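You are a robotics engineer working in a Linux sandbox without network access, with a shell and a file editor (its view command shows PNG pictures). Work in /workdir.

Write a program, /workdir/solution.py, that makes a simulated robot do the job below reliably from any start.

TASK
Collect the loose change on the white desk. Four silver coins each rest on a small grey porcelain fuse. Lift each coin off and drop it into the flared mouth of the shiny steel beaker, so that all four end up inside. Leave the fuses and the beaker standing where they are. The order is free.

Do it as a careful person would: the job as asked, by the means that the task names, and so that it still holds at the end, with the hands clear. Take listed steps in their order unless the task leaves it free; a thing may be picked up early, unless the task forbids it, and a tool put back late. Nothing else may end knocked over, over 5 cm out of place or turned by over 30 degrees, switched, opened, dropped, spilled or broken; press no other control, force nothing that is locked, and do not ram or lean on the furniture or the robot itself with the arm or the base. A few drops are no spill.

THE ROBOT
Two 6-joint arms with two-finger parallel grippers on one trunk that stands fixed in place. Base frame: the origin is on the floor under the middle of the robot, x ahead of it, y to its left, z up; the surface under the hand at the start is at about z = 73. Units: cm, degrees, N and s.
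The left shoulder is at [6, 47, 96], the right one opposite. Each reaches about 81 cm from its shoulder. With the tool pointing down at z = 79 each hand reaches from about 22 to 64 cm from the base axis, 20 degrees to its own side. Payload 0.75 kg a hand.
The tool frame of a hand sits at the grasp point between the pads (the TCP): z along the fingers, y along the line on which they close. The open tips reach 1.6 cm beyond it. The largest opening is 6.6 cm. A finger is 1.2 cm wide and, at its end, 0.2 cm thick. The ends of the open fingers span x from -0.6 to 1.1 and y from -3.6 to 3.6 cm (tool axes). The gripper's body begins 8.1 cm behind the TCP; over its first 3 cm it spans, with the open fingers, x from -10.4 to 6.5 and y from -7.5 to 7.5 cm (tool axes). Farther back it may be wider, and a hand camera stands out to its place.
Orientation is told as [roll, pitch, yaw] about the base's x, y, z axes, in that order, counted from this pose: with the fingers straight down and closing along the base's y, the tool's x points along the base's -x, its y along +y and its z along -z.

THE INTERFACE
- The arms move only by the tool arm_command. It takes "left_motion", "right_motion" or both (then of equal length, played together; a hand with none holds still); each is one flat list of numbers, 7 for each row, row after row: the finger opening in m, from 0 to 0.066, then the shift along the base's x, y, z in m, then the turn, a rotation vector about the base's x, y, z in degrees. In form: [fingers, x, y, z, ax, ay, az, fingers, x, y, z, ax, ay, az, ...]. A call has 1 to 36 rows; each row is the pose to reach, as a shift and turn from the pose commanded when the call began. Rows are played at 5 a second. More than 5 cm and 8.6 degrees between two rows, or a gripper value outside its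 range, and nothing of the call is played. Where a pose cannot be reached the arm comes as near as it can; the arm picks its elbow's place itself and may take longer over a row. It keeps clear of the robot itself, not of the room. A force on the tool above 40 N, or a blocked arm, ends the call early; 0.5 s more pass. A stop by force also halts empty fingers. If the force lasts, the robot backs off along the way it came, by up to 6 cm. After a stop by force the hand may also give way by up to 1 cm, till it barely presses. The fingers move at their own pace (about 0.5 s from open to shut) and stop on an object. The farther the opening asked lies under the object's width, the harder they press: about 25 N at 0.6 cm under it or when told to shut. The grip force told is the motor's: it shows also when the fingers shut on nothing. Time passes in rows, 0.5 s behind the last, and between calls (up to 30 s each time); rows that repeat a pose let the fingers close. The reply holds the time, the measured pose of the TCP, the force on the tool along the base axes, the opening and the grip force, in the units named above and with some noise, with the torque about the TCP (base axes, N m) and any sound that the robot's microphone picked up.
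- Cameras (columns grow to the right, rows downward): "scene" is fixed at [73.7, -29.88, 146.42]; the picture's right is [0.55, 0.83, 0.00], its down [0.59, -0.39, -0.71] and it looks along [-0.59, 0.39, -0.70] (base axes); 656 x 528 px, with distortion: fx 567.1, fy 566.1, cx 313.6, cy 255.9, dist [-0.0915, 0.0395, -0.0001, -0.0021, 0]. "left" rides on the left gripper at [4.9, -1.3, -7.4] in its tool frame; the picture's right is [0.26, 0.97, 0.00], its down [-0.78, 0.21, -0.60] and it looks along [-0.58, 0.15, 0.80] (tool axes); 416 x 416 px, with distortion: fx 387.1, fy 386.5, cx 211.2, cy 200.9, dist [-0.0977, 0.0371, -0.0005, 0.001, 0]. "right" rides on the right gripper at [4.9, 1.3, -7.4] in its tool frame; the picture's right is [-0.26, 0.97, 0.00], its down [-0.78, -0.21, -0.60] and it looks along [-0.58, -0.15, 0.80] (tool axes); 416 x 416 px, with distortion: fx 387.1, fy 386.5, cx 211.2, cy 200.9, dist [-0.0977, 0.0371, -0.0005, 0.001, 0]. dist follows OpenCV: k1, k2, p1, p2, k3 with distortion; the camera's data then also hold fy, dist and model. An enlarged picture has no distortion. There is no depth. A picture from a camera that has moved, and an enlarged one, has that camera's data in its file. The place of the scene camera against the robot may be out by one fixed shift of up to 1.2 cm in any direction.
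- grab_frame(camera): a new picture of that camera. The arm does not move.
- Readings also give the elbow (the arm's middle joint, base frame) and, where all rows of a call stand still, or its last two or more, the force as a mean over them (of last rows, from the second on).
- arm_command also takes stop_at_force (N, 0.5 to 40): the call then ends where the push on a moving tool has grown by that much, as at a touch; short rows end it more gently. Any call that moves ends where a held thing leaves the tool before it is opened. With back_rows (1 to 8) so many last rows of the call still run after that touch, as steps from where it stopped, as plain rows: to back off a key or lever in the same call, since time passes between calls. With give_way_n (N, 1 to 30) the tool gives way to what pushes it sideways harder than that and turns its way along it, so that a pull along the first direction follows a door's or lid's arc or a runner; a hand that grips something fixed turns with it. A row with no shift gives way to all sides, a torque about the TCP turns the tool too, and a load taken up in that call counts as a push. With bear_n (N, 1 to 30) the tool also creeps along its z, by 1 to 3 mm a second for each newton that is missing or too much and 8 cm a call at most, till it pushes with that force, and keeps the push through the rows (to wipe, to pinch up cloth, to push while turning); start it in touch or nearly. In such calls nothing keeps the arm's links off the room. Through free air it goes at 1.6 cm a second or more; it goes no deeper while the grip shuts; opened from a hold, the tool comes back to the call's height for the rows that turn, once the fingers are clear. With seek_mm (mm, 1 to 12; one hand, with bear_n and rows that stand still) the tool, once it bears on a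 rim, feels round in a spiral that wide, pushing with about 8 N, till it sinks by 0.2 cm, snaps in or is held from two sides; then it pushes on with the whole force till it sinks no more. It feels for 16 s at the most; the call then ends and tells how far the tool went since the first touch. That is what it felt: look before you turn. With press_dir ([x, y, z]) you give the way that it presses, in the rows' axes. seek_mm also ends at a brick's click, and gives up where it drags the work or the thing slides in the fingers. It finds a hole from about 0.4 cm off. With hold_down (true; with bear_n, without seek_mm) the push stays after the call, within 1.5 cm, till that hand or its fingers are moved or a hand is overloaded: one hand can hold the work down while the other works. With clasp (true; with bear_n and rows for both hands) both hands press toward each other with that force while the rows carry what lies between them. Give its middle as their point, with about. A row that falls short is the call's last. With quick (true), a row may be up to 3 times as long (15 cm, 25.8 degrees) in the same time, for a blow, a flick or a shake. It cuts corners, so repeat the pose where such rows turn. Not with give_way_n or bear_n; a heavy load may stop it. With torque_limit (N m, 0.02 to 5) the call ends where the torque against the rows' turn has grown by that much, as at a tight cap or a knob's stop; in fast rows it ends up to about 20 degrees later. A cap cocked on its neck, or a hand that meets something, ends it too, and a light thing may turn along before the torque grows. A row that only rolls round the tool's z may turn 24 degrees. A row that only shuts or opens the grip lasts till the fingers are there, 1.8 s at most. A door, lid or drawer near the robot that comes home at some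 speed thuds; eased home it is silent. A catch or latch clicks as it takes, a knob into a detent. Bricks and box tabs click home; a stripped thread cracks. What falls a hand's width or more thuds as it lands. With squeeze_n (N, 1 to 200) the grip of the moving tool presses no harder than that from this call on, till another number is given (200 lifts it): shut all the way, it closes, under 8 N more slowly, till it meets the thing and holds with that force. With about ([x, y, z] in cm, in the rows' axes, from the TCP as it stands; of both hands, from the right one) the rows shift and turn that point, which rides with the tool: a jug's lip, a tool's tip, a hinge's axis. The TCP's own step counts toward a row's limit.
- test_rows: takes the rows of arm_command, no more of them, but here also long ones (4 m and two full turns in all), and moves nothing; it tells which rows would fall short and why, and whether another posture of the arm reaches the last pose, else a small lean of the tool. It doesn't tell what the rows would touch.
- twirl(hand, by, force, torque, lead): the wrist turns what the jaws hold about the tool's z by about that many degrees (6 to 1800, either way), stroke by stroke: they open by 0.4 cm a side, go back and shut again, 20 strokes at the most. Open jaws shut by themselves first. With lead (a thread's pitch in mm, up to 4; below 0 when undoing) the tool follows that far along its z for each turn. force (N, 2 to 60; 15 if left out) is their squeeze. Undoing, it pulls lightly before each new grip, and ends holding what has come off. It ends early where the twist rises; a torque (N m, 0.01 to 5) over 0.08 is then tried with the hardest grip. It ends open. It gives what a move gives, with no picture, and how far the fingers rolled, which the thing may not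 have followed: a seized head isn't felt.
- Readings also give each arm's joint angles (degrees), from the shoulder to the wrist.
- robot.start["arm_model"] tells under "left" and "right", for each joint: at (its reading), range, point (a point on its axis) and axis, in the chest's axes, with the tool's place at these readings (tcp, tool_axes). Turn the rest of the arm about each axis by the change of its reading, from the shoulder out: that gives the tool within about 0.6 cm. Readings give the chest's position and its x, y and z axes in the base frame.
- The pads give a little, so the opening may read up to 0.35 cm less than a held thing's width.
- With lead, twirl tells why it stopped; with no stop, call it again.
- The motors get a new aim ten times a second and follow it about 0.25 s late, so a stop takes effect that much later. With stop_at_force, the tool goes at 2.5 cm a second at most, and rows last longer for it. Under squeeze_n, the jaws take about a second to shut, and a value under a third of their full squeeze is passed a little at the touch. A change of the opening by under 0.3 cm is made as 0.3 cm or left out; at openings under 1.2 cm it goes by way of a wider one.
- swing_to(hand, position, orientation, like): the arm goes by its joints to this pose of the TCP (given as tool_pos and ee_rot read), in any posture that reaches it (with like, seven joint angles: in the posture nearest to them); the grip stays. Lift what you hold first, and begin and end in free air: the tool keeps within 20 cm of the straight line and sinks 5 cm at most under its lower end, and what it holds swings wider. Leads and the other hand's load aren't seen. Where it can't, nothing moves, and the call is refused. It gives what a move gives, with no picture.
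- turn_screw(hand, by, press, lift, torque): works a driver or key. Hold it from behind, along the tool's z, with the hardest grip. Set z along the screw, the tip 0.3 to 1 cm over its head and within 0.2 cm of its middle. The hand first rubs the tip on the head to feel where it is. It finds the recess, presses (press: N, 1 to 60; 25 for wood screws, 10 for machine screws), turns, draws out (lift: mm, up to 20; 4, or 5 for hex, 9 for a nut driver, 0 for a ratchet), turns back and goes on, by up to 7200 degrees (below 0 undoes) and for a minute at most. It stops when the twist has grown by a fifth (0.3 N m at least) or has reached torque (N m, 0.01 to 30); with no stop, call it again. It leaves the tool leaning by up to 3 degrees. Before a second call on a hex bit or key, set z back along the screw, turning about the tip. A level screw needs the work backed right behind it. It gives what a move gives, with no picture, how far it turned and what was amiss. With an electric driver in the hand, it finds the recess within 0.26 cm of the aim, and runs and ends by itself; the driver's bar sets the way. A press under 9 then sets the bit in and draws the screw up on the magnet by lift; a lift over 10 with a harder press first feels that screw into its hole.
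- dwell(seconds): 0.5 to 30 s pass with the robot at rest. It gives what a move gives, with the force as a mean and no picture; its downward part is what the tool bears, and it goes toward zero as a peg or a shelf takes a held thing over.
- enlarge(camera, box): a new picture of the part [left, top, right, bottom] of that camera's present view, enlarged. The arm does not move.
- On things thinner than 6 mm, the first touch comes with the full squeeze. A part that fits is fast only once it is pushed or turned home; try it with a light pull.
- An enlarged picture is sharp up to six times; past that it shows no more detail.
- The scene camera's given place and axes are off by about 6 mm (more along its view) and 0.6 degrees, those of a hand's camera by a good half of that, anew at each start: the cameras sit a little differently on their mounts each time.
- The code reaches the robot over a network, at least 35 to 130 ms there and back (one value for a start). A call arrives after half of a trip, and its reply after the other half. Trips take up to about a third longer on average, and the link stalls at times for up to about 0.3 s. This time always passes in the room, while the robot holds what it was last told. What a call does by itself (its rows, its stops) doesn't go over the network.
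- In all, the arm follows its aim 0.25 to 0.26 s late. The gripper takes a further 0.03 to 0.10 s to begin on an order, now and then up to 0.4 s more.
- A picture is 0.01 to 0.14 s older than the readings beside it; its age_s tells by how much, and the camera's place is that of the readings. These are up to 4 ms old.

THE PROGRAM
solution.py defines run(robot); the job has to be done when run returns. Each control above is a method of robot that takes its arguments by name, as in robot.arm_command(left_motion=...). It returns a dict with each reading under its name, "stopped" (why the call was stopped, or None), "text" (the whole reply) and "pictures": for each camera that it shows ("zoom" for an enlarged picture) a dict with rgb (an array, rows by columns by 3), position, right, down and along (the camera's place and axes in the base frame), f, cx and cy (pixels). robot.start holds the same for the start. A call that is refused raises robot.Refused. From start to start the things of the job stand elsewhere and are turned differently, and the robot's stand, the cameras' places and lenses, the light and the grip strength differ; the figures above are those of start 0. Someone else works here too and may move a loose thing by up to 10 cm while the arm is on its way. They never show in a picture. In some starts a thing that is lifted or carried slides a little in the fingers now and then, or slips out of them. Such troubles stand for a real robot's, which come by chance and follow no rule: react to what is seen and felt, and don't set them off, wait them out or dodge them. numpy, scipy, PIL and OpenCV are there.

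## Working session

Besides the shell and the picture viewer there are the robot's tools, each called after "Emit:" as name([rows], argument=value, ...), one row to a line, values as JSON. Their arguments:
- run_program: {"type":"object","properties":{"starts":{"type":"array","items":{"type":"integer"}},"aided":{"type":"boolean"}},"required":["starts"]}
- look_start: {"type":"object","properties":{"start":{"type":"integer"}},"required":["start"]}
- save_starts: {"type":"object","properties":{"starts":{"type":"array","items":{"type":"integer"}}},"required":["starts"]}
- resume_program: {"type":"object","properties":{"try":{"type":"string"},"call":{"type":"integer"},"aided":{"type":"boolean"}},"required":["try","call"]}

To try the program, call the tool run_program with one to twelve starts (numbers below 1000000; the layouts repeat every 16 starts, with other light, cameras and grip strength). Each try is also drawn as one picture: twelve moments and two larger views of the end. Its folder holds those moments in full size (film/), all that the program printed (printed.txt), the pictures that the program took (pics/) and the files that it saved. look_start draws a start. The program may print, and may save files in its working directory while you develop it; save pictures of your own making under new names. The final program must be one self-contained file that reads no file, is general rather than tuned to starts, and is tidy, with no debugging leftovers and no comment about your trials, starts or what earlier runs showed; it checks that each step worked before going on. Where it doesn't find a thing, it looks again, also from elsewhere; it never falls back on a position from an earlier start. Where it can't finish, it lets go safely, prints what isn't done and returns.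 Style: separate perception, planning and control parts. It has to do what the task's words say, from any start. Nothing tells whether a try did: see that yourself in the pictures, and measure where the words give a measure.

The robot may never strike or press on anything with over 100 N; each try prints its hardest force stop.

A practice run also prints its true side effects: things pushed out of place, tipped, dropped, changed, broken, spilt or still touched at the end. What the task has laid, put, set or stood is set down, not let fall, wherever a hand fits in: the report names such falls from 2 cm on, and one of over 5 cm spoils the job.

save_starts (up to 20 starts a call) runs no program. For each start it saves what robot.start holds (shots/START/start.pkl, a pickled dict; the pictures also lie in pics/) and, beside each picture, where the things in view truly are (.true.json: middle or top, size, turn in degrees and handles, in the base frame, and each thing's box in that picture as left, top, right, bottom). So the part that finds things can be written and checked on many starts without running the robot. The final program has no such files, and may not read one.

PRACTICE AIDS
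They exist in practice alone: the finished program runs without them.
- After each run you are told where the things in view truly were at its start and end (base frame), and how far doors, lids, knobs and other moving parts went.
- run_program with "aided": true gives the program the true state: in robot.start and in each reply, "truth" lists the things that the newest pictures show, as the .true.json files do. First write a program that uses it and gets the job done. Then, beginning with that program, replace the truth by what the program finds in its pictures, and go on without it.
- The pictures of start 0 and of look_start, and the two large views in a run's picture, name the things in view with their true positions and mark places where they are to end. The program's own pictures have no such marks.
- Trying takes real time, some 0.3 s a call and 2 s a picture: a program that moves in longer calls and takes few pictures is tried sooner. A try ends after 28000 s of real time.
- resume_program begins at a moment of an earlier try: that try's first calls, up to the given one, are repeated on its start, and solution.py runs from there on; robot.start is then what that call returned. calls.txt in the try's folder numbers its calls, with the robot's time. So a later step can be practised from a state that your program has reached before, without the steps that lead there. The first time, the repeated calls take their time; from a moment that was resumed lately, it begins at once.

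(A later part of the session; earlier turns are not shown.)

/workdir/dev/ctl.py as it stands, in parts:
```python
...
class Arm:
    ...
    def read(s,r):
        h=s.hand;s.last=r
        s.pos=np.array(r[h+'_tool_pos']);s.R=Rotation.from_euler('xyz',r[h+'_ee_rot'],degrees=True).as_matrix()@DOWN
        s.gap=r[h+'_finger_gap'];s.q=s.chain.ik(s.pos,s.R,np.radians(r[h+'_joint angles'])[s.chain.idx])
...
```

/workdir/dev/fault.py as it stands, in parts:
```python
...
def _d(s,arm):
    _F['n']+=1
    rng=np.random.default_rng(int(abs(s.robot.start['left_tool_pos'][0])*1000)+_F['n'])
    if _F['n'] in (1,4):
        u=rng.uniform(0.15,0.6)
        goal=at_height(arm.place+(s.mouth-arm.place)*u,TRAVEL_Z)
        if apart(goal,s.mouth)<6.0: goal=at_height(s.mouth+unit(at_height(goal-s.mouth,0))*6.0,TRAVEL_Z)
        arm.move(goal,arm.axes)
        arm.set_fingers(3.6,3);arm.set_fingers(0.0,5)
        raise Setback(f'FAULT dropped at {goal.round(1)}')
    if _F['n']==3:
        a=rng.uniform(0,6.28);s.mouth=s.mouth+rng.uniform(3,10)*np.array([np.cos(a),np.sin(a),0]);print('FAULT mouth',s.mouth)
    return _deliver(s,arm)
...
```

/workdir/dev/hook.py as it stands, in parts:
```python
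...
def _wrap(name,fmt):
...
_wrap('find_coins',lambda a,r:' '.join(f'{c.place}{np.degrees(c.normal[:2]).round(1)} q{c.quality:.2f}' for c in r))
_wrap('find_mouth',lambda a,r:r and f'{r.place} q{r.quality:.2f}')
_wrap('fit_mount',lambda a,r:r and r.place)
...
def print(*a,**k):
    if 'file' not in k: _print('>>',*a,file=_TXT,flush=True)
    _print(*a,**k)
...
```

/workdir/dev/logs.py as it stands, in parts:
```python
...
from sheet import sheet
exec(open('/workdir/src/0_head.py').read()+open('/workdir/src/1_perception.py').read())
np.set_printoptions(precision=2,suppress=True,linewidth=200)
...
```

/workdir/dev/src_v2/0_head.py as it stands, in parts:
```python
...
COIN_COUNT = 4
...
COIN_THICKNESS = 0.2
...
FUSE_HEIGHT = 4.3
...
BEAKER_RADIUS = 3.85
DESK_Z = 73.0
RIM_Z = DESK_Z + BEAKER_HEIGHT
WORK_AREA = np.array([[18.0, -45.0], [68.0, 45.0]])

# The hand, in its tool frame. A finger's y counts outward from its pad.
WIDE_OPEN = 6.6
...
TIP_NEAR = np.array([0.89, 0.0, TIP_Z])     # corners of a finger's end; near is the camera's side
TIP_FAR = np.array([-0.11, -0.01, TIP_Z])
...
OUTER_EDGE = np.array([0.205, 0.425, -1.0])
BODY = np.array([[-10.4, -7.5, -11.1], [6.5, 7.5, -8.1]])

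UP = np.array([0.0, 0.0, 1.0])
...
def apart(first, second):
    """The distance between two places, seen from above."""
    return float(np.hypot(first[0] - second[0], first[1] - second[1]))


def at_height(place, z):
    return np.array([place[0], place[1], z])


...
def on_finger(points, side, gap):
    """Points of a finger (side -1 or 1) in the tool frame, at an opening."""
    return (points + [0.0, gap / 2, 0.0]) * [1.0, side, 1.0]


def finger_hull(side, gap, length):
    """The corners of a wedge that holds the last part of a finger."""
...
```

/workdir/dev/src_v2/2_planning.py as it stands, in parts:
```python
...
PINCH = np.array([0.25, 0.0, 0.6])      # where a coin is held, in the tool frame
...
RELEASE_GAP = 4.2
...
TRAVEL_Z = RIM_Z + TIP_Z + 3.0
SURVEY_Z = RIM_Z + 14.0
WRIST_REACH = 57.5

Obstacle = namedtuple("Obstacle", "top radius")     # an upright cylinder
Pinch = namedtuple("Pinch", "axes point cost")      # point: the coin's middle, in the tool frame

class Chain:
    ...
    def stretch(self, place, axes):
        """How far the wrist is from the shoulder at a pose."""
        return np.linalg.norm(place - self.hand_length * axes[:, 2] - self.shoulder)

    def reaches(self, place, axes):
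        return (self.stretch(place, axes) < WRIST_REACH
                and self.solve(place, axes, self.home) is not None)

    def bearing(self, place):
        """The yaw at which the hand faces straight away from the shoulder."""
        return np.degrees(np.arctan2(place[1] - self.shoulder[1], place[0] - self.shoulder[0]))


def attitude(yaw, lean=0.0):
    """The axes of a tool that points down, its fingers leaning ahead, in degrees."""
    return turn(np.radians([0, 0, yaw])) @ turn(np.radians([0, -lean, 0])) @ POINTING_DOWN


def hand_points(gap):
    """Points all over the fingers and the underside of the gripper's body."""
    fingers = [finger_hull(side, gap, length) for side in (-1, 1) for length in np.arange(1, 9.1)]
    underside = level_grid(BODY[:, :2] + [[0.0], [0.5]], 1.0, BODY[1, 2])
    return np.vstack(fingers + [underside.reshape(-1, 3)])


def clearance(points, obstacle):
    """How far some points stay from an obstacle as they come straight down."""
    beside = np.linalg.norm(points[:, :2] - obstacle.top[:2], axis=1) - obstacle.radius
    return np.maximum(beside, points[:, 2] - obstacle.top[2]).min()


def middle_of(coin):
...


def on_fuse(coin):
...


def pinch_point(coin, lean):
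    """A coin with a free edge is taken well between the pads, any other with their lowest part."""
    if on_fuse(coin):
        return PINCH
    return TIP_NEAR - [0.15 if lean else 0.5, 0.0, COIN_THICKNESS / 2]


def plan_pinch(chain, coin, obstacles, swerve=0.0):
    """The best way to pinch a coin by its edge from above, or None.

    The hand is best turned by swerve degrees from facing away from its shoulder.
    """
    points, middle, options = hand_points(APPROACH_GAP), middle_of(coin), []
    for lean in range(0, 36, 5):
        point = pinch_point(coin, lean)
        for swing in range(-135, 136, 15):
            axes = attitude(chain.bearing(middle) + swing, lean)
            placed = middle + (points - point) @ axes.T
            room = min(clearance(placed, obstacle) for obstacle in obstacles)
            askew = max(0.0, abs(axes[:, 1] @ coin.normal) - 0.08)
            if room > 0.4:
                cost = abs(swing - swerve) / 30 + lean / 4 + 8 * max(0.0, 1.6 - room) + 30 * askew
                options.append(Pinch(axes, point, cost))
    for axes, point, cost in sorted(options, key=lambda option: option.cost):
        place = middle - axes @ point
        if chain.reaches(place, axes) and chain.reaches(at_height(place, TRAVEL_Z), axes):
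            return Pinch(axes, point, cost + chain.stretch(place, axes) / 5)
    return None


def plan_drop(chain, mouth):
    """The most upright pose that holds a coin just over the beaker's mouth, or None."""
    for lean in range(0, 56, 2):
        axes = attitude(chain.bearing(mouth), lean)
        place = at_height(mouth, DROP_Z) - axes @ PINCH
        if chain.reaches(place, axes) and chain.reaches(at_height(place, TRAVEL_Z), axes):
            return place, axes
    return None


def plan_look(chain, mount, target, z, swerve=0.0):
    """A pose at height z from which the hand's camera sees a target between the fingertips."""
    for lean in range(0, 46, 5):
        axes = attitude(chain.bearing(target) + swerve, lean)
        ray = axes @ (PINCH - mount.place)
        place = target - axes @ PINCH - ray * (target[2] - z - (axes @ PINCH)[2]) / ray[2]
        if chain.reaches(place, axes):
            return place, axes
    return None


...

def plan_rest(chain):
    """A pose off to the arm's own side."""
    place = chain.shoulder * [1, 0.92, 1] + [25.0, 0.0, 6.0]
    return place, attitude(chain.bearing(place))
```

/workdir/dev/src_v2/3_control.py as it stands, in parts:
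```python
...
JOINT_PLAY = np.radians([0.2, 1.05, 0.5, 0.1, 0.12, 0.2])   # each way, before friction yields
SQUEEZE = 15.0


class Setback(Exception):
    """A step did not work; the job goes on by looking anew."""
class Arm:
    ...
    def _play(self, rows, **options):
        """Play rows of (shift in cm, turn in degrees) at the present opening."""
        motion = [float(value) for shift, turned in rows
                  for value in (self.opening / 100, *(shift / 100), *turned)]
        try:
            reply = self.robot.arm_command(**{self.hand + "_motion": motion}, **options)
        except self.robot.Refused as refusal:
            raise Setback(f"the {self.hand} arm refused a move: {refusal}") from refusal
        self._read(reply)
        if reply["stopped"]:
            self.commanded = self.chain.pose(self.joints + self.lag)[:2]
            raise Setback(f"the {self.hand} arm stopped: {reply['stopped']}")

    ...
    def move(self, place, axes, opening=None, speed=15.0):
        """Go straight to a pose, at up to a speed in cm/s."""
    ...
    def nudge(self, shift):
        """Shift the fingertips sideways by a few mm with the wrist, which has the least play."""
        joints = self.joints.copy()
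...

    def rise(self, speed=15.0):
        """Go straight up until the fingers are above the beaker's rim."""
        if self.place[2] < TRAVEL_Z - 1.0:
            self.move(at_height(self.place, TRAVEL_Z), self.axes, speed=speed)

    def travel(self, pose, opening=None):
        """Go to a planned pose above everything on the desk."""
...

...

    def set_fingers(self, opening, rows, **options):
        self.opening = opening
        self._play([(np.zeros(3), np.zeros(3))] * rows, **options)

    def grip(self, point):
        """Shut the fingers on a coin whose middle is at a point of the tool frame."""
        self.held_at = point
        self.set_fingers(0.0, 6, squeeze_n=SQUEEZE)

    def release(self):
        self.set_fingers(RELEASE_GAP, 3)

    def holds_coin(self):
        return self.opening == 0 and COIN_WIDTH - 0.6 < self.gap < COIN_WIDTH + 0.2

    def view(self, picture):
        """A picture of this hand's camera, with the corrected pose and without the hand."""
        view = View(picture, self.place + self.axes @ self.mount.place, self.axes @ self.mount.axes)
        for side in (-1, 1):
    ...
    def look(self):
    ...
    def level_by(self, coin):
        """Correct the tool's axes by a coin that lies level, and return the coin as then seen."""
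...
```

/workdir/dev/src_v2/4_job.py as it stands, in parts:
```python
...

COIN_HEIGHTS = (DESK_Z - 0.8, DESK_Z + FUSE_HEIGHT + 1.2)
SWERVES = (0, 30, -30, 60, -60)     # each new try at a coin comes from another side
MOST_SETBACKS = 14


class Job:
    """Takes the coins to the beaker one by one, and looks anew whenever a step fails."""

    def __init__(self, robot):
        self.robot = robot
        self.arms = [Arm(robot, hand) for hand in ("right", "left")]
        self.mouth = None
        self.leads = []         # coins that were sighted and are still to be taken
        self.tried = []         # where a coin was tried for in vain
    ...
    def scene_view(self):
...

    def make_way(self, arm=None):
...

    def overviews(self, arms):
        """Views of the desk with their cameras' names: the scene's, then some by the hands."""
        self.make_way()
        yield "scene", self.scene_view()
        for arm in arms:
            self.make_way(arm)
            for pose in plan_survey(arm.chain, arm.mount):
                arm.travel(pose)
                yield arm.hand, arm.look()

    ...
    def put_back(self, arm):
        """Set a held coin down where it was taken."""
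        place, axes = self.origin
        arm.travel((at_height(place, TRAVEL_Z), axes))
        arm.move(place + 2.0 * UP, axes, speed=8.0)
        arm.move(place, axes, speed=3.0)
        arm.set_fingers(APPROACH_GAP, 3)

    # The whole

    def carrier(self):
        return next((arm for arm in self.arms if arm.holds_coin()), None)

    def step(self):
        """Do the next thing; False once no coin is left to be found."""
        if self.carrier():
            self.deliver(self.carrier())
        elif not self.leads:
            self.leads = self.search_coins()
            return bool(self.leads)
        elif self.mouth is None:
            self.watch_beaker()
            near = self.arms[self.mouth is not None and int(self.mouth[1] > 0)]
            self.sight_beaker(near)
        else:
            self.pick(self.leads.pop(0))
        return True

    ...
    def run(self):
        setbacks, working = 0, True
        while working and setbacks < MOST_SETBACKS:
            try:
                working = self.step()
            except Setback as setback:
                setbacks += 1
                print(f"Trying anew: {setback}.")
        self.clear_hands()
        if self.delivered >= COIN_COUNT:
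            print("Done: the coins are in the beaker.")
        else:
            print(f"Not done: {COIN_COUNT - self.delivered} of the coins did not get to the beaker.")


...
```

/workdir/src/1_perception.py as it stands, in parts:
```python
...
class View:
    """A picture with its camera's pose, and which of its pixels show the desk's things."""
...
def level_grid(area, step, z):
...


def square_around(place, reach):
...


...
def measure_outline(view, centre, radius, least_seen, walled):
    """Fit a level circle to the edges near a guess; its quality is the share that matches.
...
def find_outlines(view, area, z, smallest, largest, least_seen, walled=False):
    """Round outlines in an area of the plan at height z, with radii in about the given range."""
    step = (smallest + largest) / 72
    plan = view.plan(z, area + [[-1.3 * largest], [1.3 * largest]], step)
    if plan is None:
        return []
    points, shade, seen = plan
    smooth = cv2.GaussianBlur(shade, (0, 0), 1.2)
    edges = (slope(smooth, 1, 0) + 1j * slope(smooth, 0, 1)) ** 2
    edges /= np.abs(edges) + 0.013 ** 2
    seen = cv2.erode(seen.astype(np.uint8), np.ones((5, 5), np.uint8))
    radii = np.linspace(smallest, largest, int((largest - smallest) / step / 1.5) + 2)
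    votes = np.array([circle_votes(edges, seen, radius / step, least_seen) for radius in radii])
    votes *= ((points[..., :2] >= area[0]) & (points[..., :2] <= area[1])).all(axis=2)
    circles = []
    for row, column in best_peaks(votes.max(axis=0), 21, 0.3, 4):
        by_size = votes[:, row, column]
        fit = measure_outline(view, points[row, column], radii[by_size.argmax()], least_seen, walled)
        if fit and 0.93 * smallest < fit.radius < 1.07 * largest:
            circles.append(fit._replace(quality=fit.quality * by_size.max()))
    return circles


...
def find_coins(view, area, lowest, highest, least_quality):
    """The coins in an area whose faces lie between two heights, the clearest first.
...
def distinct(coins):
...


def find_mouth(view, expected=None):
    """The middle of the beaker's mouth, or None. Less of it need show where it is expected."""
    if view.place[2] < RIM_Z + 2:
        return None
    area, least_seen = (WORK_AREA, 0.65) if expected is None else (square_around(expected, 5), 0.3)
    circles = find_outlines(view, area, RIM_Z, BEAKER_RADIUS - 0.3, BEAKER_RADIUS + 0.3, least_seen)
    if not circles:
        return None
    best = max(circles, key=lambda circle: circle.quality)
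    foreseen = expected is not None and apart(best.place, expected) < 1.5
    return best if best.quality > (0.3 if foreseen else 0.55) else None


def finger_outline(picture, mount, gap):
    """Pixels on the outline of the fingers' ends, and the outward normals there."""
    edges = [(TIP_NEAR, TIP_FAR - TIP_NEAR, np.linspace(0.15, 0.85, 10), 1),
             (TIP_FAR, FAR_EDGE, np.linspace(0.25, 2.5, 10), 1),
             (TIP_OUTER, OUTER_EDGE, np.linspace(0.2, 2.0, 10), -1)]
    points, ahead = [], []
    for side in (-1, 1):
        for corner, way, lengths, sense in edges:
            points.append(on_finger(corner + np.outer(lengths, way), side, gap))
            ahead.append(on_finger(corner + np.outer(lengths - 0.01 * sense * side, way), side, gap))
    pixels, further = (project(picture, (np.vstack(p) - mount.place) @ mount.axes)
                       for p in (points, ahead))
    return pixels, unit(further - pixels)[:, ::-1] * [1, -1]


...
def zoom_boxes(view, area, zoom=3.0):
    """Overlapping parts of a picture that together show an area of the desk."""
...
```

View /workdir/dev/a.png

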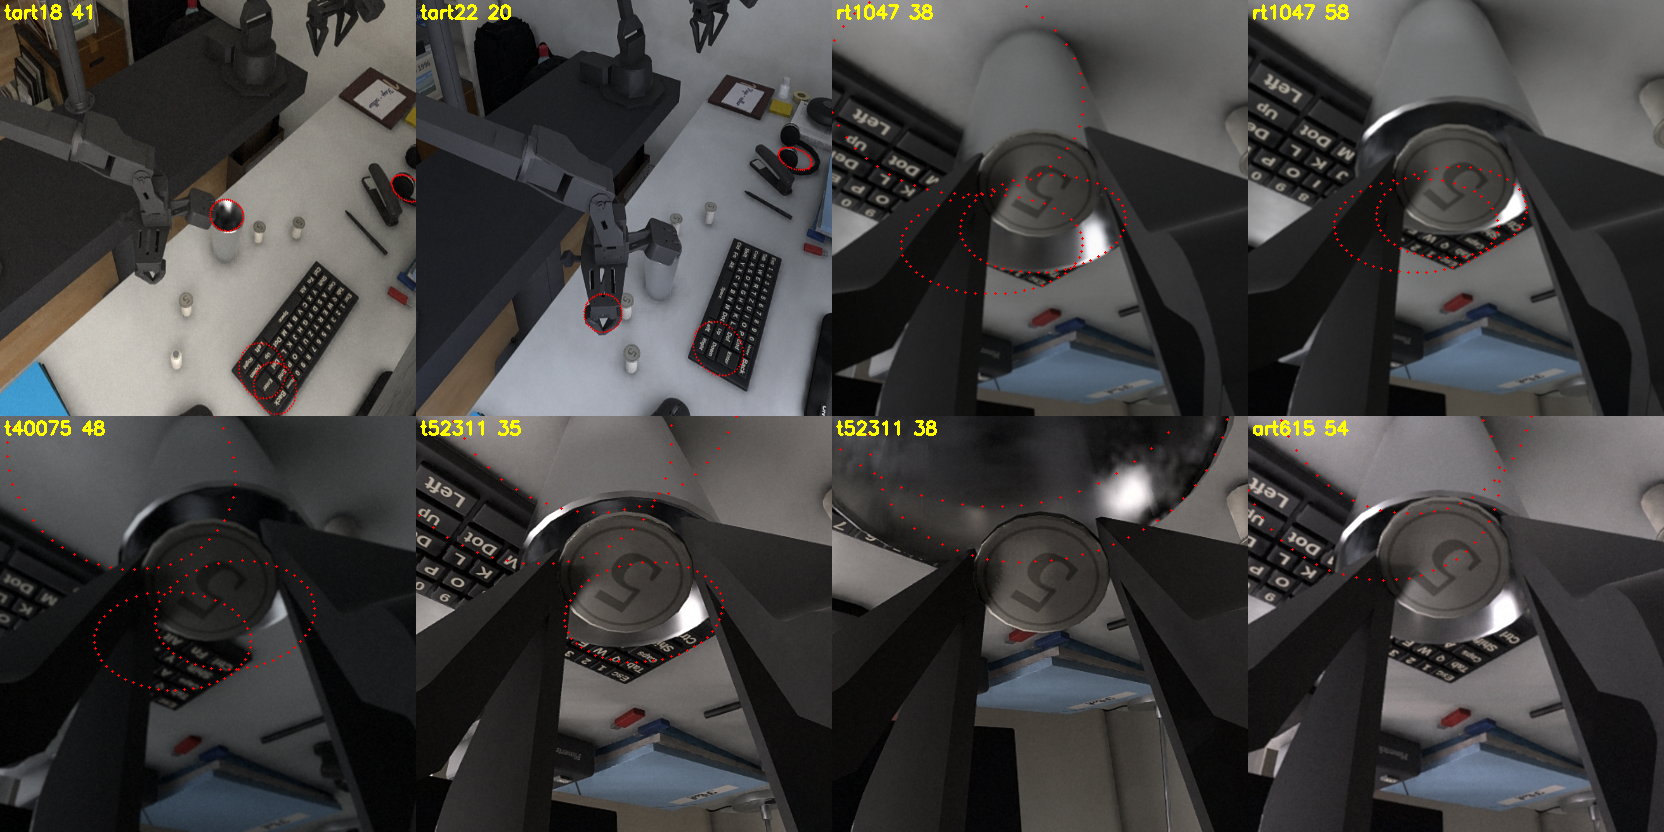

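```bash
cd /workdir && python3 - <<'EOF'
def sub(p,a,b):
    s=open(p).read(); assert s.count(a)==1,(p,a,s.count(a)); open(p,'w').write(s.replace(a,b))
def between(p,a,b,new):
    s=open(p).read(); i=s.index(a); j=s.index(b,i) if b else len(s); open(p,'w').write(s[:i]+new+s[j:])

p='src/0_head.py'
sub(p,'''WORK_AREA = np.array([[18.0, -45.0], [68.0, 45.0]])
''','''WORK_AREA = np.array([[18.0, -45.0], [68.0, 45.0]])
SHARED_AREA = np.array([[18.0, -30.0], [60.0, 30.0]])   # the part that lies between the arms
''')
sub(p,'''BODY = np.array([[-10.4, -7.5, -11.1], [6.5, 7.5, -8.1]])
''','''BODY = np.array([[-10.4, -7.5, -8.1], [6.5, 7.5, -8.1]])    # corners of the faces that look down
CAMERA = np.array([[3.5, -3.0, -7.2], [6.5, 3.0, -7.2]])
''')

p='src/1_perception.py'
between(p,'def find_mouth(','def finger_outline(','''def clearest_mouth(view, area, least_seen):
    if view.place[2] < RIM_Z + 2:
        return None
    circles = find_outlines(view, area, RIM_Z, BEAKER_RADIUS - 0.3, BEAKER_RADIUS + 0.3, least_seen)
    return max(circles, key=lambda circle: circle.quality, default=None)


def find_mouth(view, area):
    """The middle of the beaker's mouth, if most of its rim shows in an area."""
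    mouth = clearest_mouth(view, area, 0.65)
    return mouth.place if mouth and mouth.quality > 0.55 else None


def confirm_mouth(view, expected):
    """The middle of the beaker's mouth near where it is expected, though it be partly hidden."""
    mouth = clearest_mouth(view, square_around(expected, 5.0), 0.3)
    if mouth and mouth.quality > (0.35 if apart(mouth.place, expected) < 1.5 else 0.55):
        return mouth.place
    return None


''')

p='src/2_planning.py'
between(p,'def hand_points(','def clearance(','''def hand_points():
    """Points all over the fingers, open and shut on a coin, and the underside of the gripper."""
    fingers = [finger_hull(side, gap, length) for side in (-1, 1)
               for gap in (COIN_WIDTH, APPROACH_GAP) for length in np.arange(1, 9.1)]
    faces = [level_grid(face[:, :2] + [[0.0], [0.5]], 1.0, face[0, 2]).reshape(-1, 3)
             for face in (BODY, CAMERA)]
    return np.vstack(fingers + faces)


''')
between(p,'def pinch_point(','def plan_drop(','''def pinch_point(coin, lean):
    """A coin with a free edge is taken well between the pads, any other with their lowest part."""
    if on_fuse(coin):
        return PINCH
    corner, inward = (TIP_NEAR, 1.0) if lean >= 0 else (TIP_FAR, -1.0)
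    along = np.clip(3.5 / max(abs(lean), 1.0), 0.1, 0.5)
    return corner + attitude(0.0, lean).T @ [inward * along, 0.0, COIN_THICKNESS / 2]


def plan_pinch(chain, mount, coin, obstacles, swerve):
    """The best way to pinch a coin by its edge from above and in the camera's sight, or None.

    The hand is best turned by swerve degrees from facing away from its shoulder.
    """
    hand, middle, options = hand_points(), middle_of(coin), []
    for lean in range(-25, 36, 5):
        point = pinch_point(coin, lean)
        points = np.vstack([hand, np.linspace(point, mount.place, 10)]) - point
        for swing in range(-135, 136, 15):
            yaw = chain.bearing(middle) + swing
            axes = attitude(yaw, lean)
            room = min(clearance(middle + points @ axes.T, obstacle) for obstacle in obstacles)
            askew = max(0.0, abs(axes[:, 1] @ coin.normal) - 0.08)
            if room > 0.4:
                cost = (abs(swing - swerve) / 30 + max(lean, -1.5 * lean) / 4
                        + 8 * max(0.0, 1.6 - room) + 30 * askew)
                options.append(Pinch(axes, swing, point, cost))
    for pinch in sorted(options, key=lambda option: option.cost):
        place = middle - pinch.axes @ pinch.point
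        if all(chain.reaches(stop, pinch.axes) for stop in (place, at_height(place, TRAVEL_Z))):
            return pinch._replace(cost=pinch.cost + chain.stretch(place, pinch.axes) / 5)
    return None


''')
sub(p,'''Pinch = namedtuple("Pinch", "axes point cost")      # point: the coin's middle, in the tool frame''',
'''Pinch = namedtuple("Pinch", "axes swing point cost")    # point: the coin's middle in the tool frame''')
sub(p,'''Obstacle = namedtuple("Obstacle", "top radius")     # an upright cylinder''','''Obstacle = namedtuple("Obstacle", "top radius")         # an upright cylinder''')
between(p,'def plan_look(','def plan_rest(','''def plan_look(chain, mount, target, z, swing=0.0):
    """A pose at height z from which the hand's camera sees a target, or None.

    A leaning hand looks past its fingertips, as they would hide most of what it sees edgewise.
    """
    for lean in range(0, 46, 5):
        axes = attitude(chain.bearing(target) + swing, lean)
        sighted = PINCH + [0.055 * lean, 0.0, 0.0]
        ray, offset = axes @ (sighted - mount.place), axes @ sighted
        place = target - offset - ray * (target[2] - z - offset[2]) / ray[2]
        if chain.reaches(place, axes):
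            return place, axes
    return None


def survey_targets(chain, z):
    """Places at height z that a hand looks at to search its side of the desk."""
    side = np.sign(chain.shoulder[1])
    return [np.array([x, side * y, z])
            for x, y in ((42, 28), (38, 14), (36, 0), (50, 4), (52, 20), (28, 14), (40, -14))]


''')
sub(p,'''SURVEY_Z = RIM_Z + 14.0
''','''SIGHTING_Z = TRAVEL_Z + 1.5
SURVEY_Z = RIM_Z + 14.0
HOVER = 0.7                             # of the fingertips over what a fallen coin lies on
''')

p='src/3_control.py'
sub(p,'''SQUEEZE = 15.0
''','''SQUEEZE = 15.0      # N
TOUCH = 2.0         # N
STILL = (np.zeros(3), np.zeros(3))
''')
sub(p,'''            self.commanded = self.chain.pose(self.joints + self.lag)[:2]
            raise''','''            self.commanded = (self.place, self.read_axes)
            raise''')
sub(p,'''    def rise(self, speed=15.0):
        """Go straight up until the fingers are above the beaker's rim."""
        if self.place[2] < TRAVEL_Z - 1.0:
            self.move(at_height(self.place, TRAVEL_Z), self.axes, speed=speed)
''','''    def touch_down(self):
        """Let the fingertips sink until they rest lightly on what is under them."""
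        self._play([STILL] * 6, bear_n=TOUCH, press_dir=[0.0, 0.0, -1.0])
        self.commanded = self.chain.pose(self.joints + self.lag)[:2]

    def rise(self):
        """Go straight up until the fingers are above the beaker's rim."""
        if self.place[2] < TRAVEL_Z - 1.0:
            self.move(at_height(self.place, TRAVEL_Z), self.axes)
''')
between(p,'    def set_fingers(','    def holds_coin(','''    def grip(self, point):
        """Shut the fingers on a coin whose middle is at a point of the tool frame."""
        self.opening, self.held_at = 0.0, point
        self._play([STILL] * 6, squeeze_n=SQUEEZE)

    def release(self, opening):
        self.opening = opening
        for _ in range(3):
            self._play([STILL] * 3)
            if self.gap > opening - 0.4:
                return
        raise Setback(f"the {self.hand} fingers do not open")

''')

p='src/4_job.py'
between(p,'COIN_HEIGHTS =','class Job','''COIN_HEIGHTS = (DESK_Z - 0.8, DESK_Z + FUSE_HEIGHT + 1.2)
LEAD_QUALITY = 0.8                  # of a ring that is seen from afar
TRACK_QUALITY = 0.6                 # of one that is seen from close by
SWERVES = (0, 45, -45, 90, -90)     # each new try at a coin comes from another side
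MOST_SETBACKS = 16


''')
between(p,'    def overviews(','    # The whole','''    def survey(self, arm, targets):
        """Views by an arm's camera, from high over each of some places."""
        self.make_way(arm)
        for target in targets:
            pose = plan_look(arm.chain, arm.mount, target, SURVEY_Z)
            if pose:
                arm.travel(pose)
                yield arm.look()

    def coin_views(self):
        """Views of the desk and their cameras; the hands help to look while coins are missing."""
        self.make_way()
        yield "scene", self.scene_view()
        for arm in self.arms if self.delivered < COIN_COUNT else []:
            for view in self.survey(arm, survey_targets(arm.chain, DESK_Z)):
                yield arm.hand, view

    def tries_at(self, coin):
        return sum(apart(coin.place, place) < 2.5 for place in self.tried)

    def outside_beaker(self, coin):
        return self.mouth is None or apart(coin.place, self.mouth) > BEAKER_RADIUS

    def search_coins(self):
        """The coins outside the beaker, as the first view that shows any has them."""
        for camera, view in self.coin_views():
            coins = []
            for box in zoom_boxes(view, WORK_AREA, 3.0 if camera == "scene" else 1.8):
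                zoom = self.robot.enlarge(camera=camera, box=box)["pictures"]["zoom"]
                coins += find_coins(View(zoom), WORK_AREA, *COIN_HEIGHTS, LEAD_QUALITY)
            coins = [coin for coin in distinct(coins)
                     if self.outside_beaker(coin) and self.tries_at(coin) < len(SWERVES)]
            if coins:
                return sorted(coins, key=lambda coin: coin.place[1])
        return []

    def beaker_guesses(self, arm):
        """Where the beaker may stand, by the quickest ways of finding out first."""
        targets = survey_targets(arm.chain, RIM_Z)
        if self.mouth is not None:
            yield self.mouth
            targets = sorted(targets + [self.mouth], key=lambda target: apart(target, self.mouth))
        yield find_mouth(self.scene_view(), SHARED_AREA)
        for view in self.survey(arm, targets):
            yield find_mouth(view, SHARED_AREA)
        self.make_way()
        yield find_mouth(self.scene_view(), SHARED_AREA)

    def sight_beaker(self, arm):
        """Measure the beaker's mouth from close by, wherever it stands by now."""
        self.make_way(arm)
        for guess in self.beaker_guesses(arm):
            if guess is None:
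                continue
            for z in (SIGHTING_Z, SIGHTING_Z + 4.0):
                arm.travel(plan_look(arm.chain, arm.mount, guess, z))
                mouth = confirm_mouth(arm.look(), guess)
                if mouth is not None:
                    self.mouth = mouth
                    return
        raise Setback("the beaker is nowhere to be seen")

    def watch_beaker(self):
        """Take note if the scene camera shows the beaker in a new place."""
        area = SHARED_AREA if self.mouth is None else square_around(self.mouth, 13.0)
        mouth = find_mouth(self.scene_view(), area)
        if mouth is not None and (self.mouth is None or apart(mouth, self.mouth) > 2.5):
            self.mouth = mouth

    def sight_coin(self, arm, coin, reach, depth=None):
        """Measure a coin anew, within a reach and a depth of where it was."""
        heights = COIN_HEIGHTS if depth is None else (coin.place[2] - depth, coin.place[2] + depth)
        coins = find_coins(arm.look(), square_around(coin.place, reach + 2), *heights, TRACK_QUALITY)
        coins = [seen for seen in coins if self.outside_beaker(seen)]
        if not coins:
            raise Setback(f"no coin shows near {np.round(coin.place)}")
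        return min(coins, key=lambda seen: apart(seen.place, coin.place))

    # Taking a coin

    def pinch_for(self, arm, coin, swerve):
        fuses = self.fuses + [lead.place for lead in self.leads if on_fuse(lead)]
        obstacles = [Obstacle(top, COIN_WIDTH / 2) for top in fuses
                     if not (on_fuse(coin) and apart(top, coin.place) < COIN_WIDTH)]
        obstacles.append(Obstacle(self.mouth, BEAKER_RADIUS + 0.2))
        return plan_pinch(arm.chain, arm.mount, coin, obstacles, swerve)

    def choose_arm(self, coin, swerve):
        """The arm that takes a coin most easily and also reaches the beaker, and its pinch."""
        options = [(arm, self.pinch_for(arm, coin, swerve)) for arm in self.arms
                   if plan_drop(arm.chain, self.mouth)]
        options = [(arm, pinch) for arm, pinch in options if pinch]
        if not options:
            raise Setback(f"no arm can take the coin at {np.round(coin.place)} to the beaker")
        return min(options, key=lambda option: option[1].cost)

    def approach(self, lead, swerve):
        """Bring open fingers to 3 cm over a coin; gives the arm, the coin as seen and the pinch."""
        arm, pinch = self.choose_arm(lead, swerve)
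        self.make_way(arm)
        arm.travel(plan_look(arm.chain, arm.mount, lead.place, TRAVEL_Z, pinch.swing), WIDE_OPEN)
        coin = arm.level_by(self.sight_coin(arm, lead, 4.0))
        self.watch_beaker()
        pinch = self.pinch_for(arm, coin, swerve)
        if pinch is None:
            raise Setback(f"no room to pinch the coin at {np.round(coin.place)}")
        place = middle_of(coin) - pinch.axes @ pinch.point
        arm.move(at_height(place, TRAVEL_Z), pinch.axes, APPROACH_GAP)
        arm.move(place + 3.0 * UP, pinch.axes, speed=10.0)
        coin = arm.level_by(self.sight_coin(arm, coin, 1.5, 1.5))
        if arm.mount is arm.given_mount:
            raise Setback(f"the {arm.hand} fingertips do not show clearly")
        return arm, coin, pinch

    def straddle(self, arm, coin, pinch):
        """Bring the fingers to both sides of a coin, checking by eye; gives the coin as seen."""
        hover = 0.0 if on_fuse(coin) else HOVER
        arm.move(middle_of(coin) + hover * UP - pinch.axes @ pinch.point, pinch.axes, speed=5.0)
        for tolerance in (0.1, 0.1, 0.1, 0.15, 0.2, 0.25):
            coin = self.sight_coin(arm, coin, 1.0, 0.6)
            miss = middle_of(coin) + hover * UP - arm.place - arm.axes @ pinch.point
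            if abs(miss[2]) > 0.4 or np.linalg.norm(miss[:2]) > 0.8:
                arm.move(arm.place + miss, arm.axes, speed=4.0)
            elif np.linalg.norm(miss[:2]) > tolerance:
                arm.nudge(miss)
            else:
                if hover:
                    arm.touch_down()
                return coin
        raise Setback("the fingers do not settle round the coin")

    def pick(self, lead):
        swerve = SWERVES[self.tries_at(lead) % len(SWERVES)]
        self.tried.append(lead.place)
        arm, coin, pinch = self.approach(lead, swerve)
        coin = self.straddle(arm, coin, pinch)
        self.origin = (arm.place, arm.axes)
        arm.grip(pinch.point)
        if not arm.holds_coin():
            arm.release(APPROACH_GAP)
            raise Setback("the fingers did not close on the coin")
        if on_fuse(coin):
            self.fuses.append(coin.place)
        arm.move(arm.place + 1.5 * UP, arm.axes, speed=4.0)
        arm.rise()
        if not arm.holds_coin():
            raise Setback("the coin slipped out as it was lifted")

    # Letting it go

    def deliver(self, arm):
        self.sight_beaker(arm)
        pose = plan_drop(arm.chain, self.mouth)
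        if pose is None:
            self.put_back(arm)
            raise Setback(f"the beaker is out of the {arm.hand} arm's reach")
        arm.move(at_height(pose[0], TRAVEL_Z), pose[1], speed=10.0)
        arm.move(*pose, speed=6.0)
        mouth = confirm_mouth(arm.look(), self.mouth)
        if mouth is None or apart(mouth, arm.place + arm.axes @ arm.held_at) > 1.3:
            raise Setback("the beaker is not right under the coin")
        if not arm.holds_coin():
            raise Setback("the coin slipped out on its way")
        arm.release(RELEASE_GAP)
        self.delivered += 1

    def put_back(self, arm):
        """Set a held coin down where it was taken."""
        place, axes = self.origin
        arm.travel((at_height(place, TRAVEL_Z), axes))
        arm.move(place + 2.0 * UP, axes, speed=8.0)
        arm.move(place, axes, speed=3.0)
        arm.release(APPROACH_GAP)

''')
sub(p,'''            near = self.arms[self.mouth is not None and int(self.mouth[1] > 0)]
            self.sight_beaker(near)
''','''            right, left = self.arms
            self.sight_beaker(left if self.mouth is not None and self.mouth[1] > 0 else right)
''')
sub(p,'''            print(f"Not done: {COIN_COUNT - self.delivered} of the coins did not get to the beaker.")''',
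'''            print(f"Not done: only {self.delivered} of the {COIN_COUNT} coins are known to be "
                  "in the beaker.")''')

p='dev/hook.py'
sub(p,"_wrap('find_mouth',lambda a,r:r and f'{r.place} q{r.quality:.2f}')","_wrap('clearest_mouth',lambda a,r:r and f'{r.place} r{r.radius:.2f} q{r.quality:.2f}')")
p='dev/fault.py'
sub(p,"arm.set_fingers(3.6,3);arm.set_fingers(0.0,5)","arm.release(3.8);arm.grip(PINCH)")
EOF
sh dev/build.sh hook fault; awk 'length>100{print FILENAME": "FNR": "length}' src/*.py; python3 -m pyflakes solution.py 2>/dev/null | head
```

```text
src/1_perception.py: 255: 101
src/1_perception.py: 319: 101
src/4_job.py: 105: 101
```

```bash
cd /workdir && python3 - <<'EOF'
def sub(p,a,b):
    s=open(p).read(); assert s.count(a)==1,(p,a,s.count(a)); open(p,'w').write(s.replace(a,b))
p='src/4_job.py'
sub(p,'''            for z in (SIGHTING_Z, SIGHTING_Z + 4.0):
                arm.travel(plan_look(arm.chain, arm.mount, guess, z))
                mouth = confirm_mouth(arm.look(), guess)
                if mouth is not None:
''','''            for z in (SIGHTING_Z, SIGHTING_Z + 4.0):
                pose = plan_look(arm.chain, arm.mount, guess, z)
                mouth = guess
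                if pose:
                    arm.travel(pose)
                    mouth = confirm_mouth(arm.look(), guess)
                if mouth is not None:
''')
sub(p,'''        """Measure the beaker's mouth from close by, wherever it stands by now."""''','''        """Measure the beaker's mouth wherever it stands by now, from close by if within reach."""''')
sub(p,'''        coins = find_coins(arm.look(), square_around(coin.place, reach + 2), *heights, TRACK_QUALITY)
        coins = [seen for seen in coins if self.outside_beaker(seen)]
''','''        area = square_around(coin.place, reach + 2)
        coins = [seen for seen in find_coins(arm.look(), area, *heights, TRACK_QUALITY)
                 if self.outside_beaker(seen)]
''')
p='src/1_perception.py'
sub(p,'''        fit = measure_outline(view, points[row, column], radii[by_size.argmax()], least_seen, walled)
''','''        centre, radius = points[row, column], radii[by_size.argmax()]
        fit = measure_outline(view, centre, radius, least_seen, walled)
''')
sub(p,'''            ahead.append(on_finger(corner + np.outer(lengths - 0.01 * sense * side, way), side, gap))
''','''            onward = lengths - 0.01 * sense * side
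            ahead.append(on_finger(corner + np.outer(onward, way), side, gap))
''')
EOF
sh dev/build.sh hook fault
```

```text
(no output)
```

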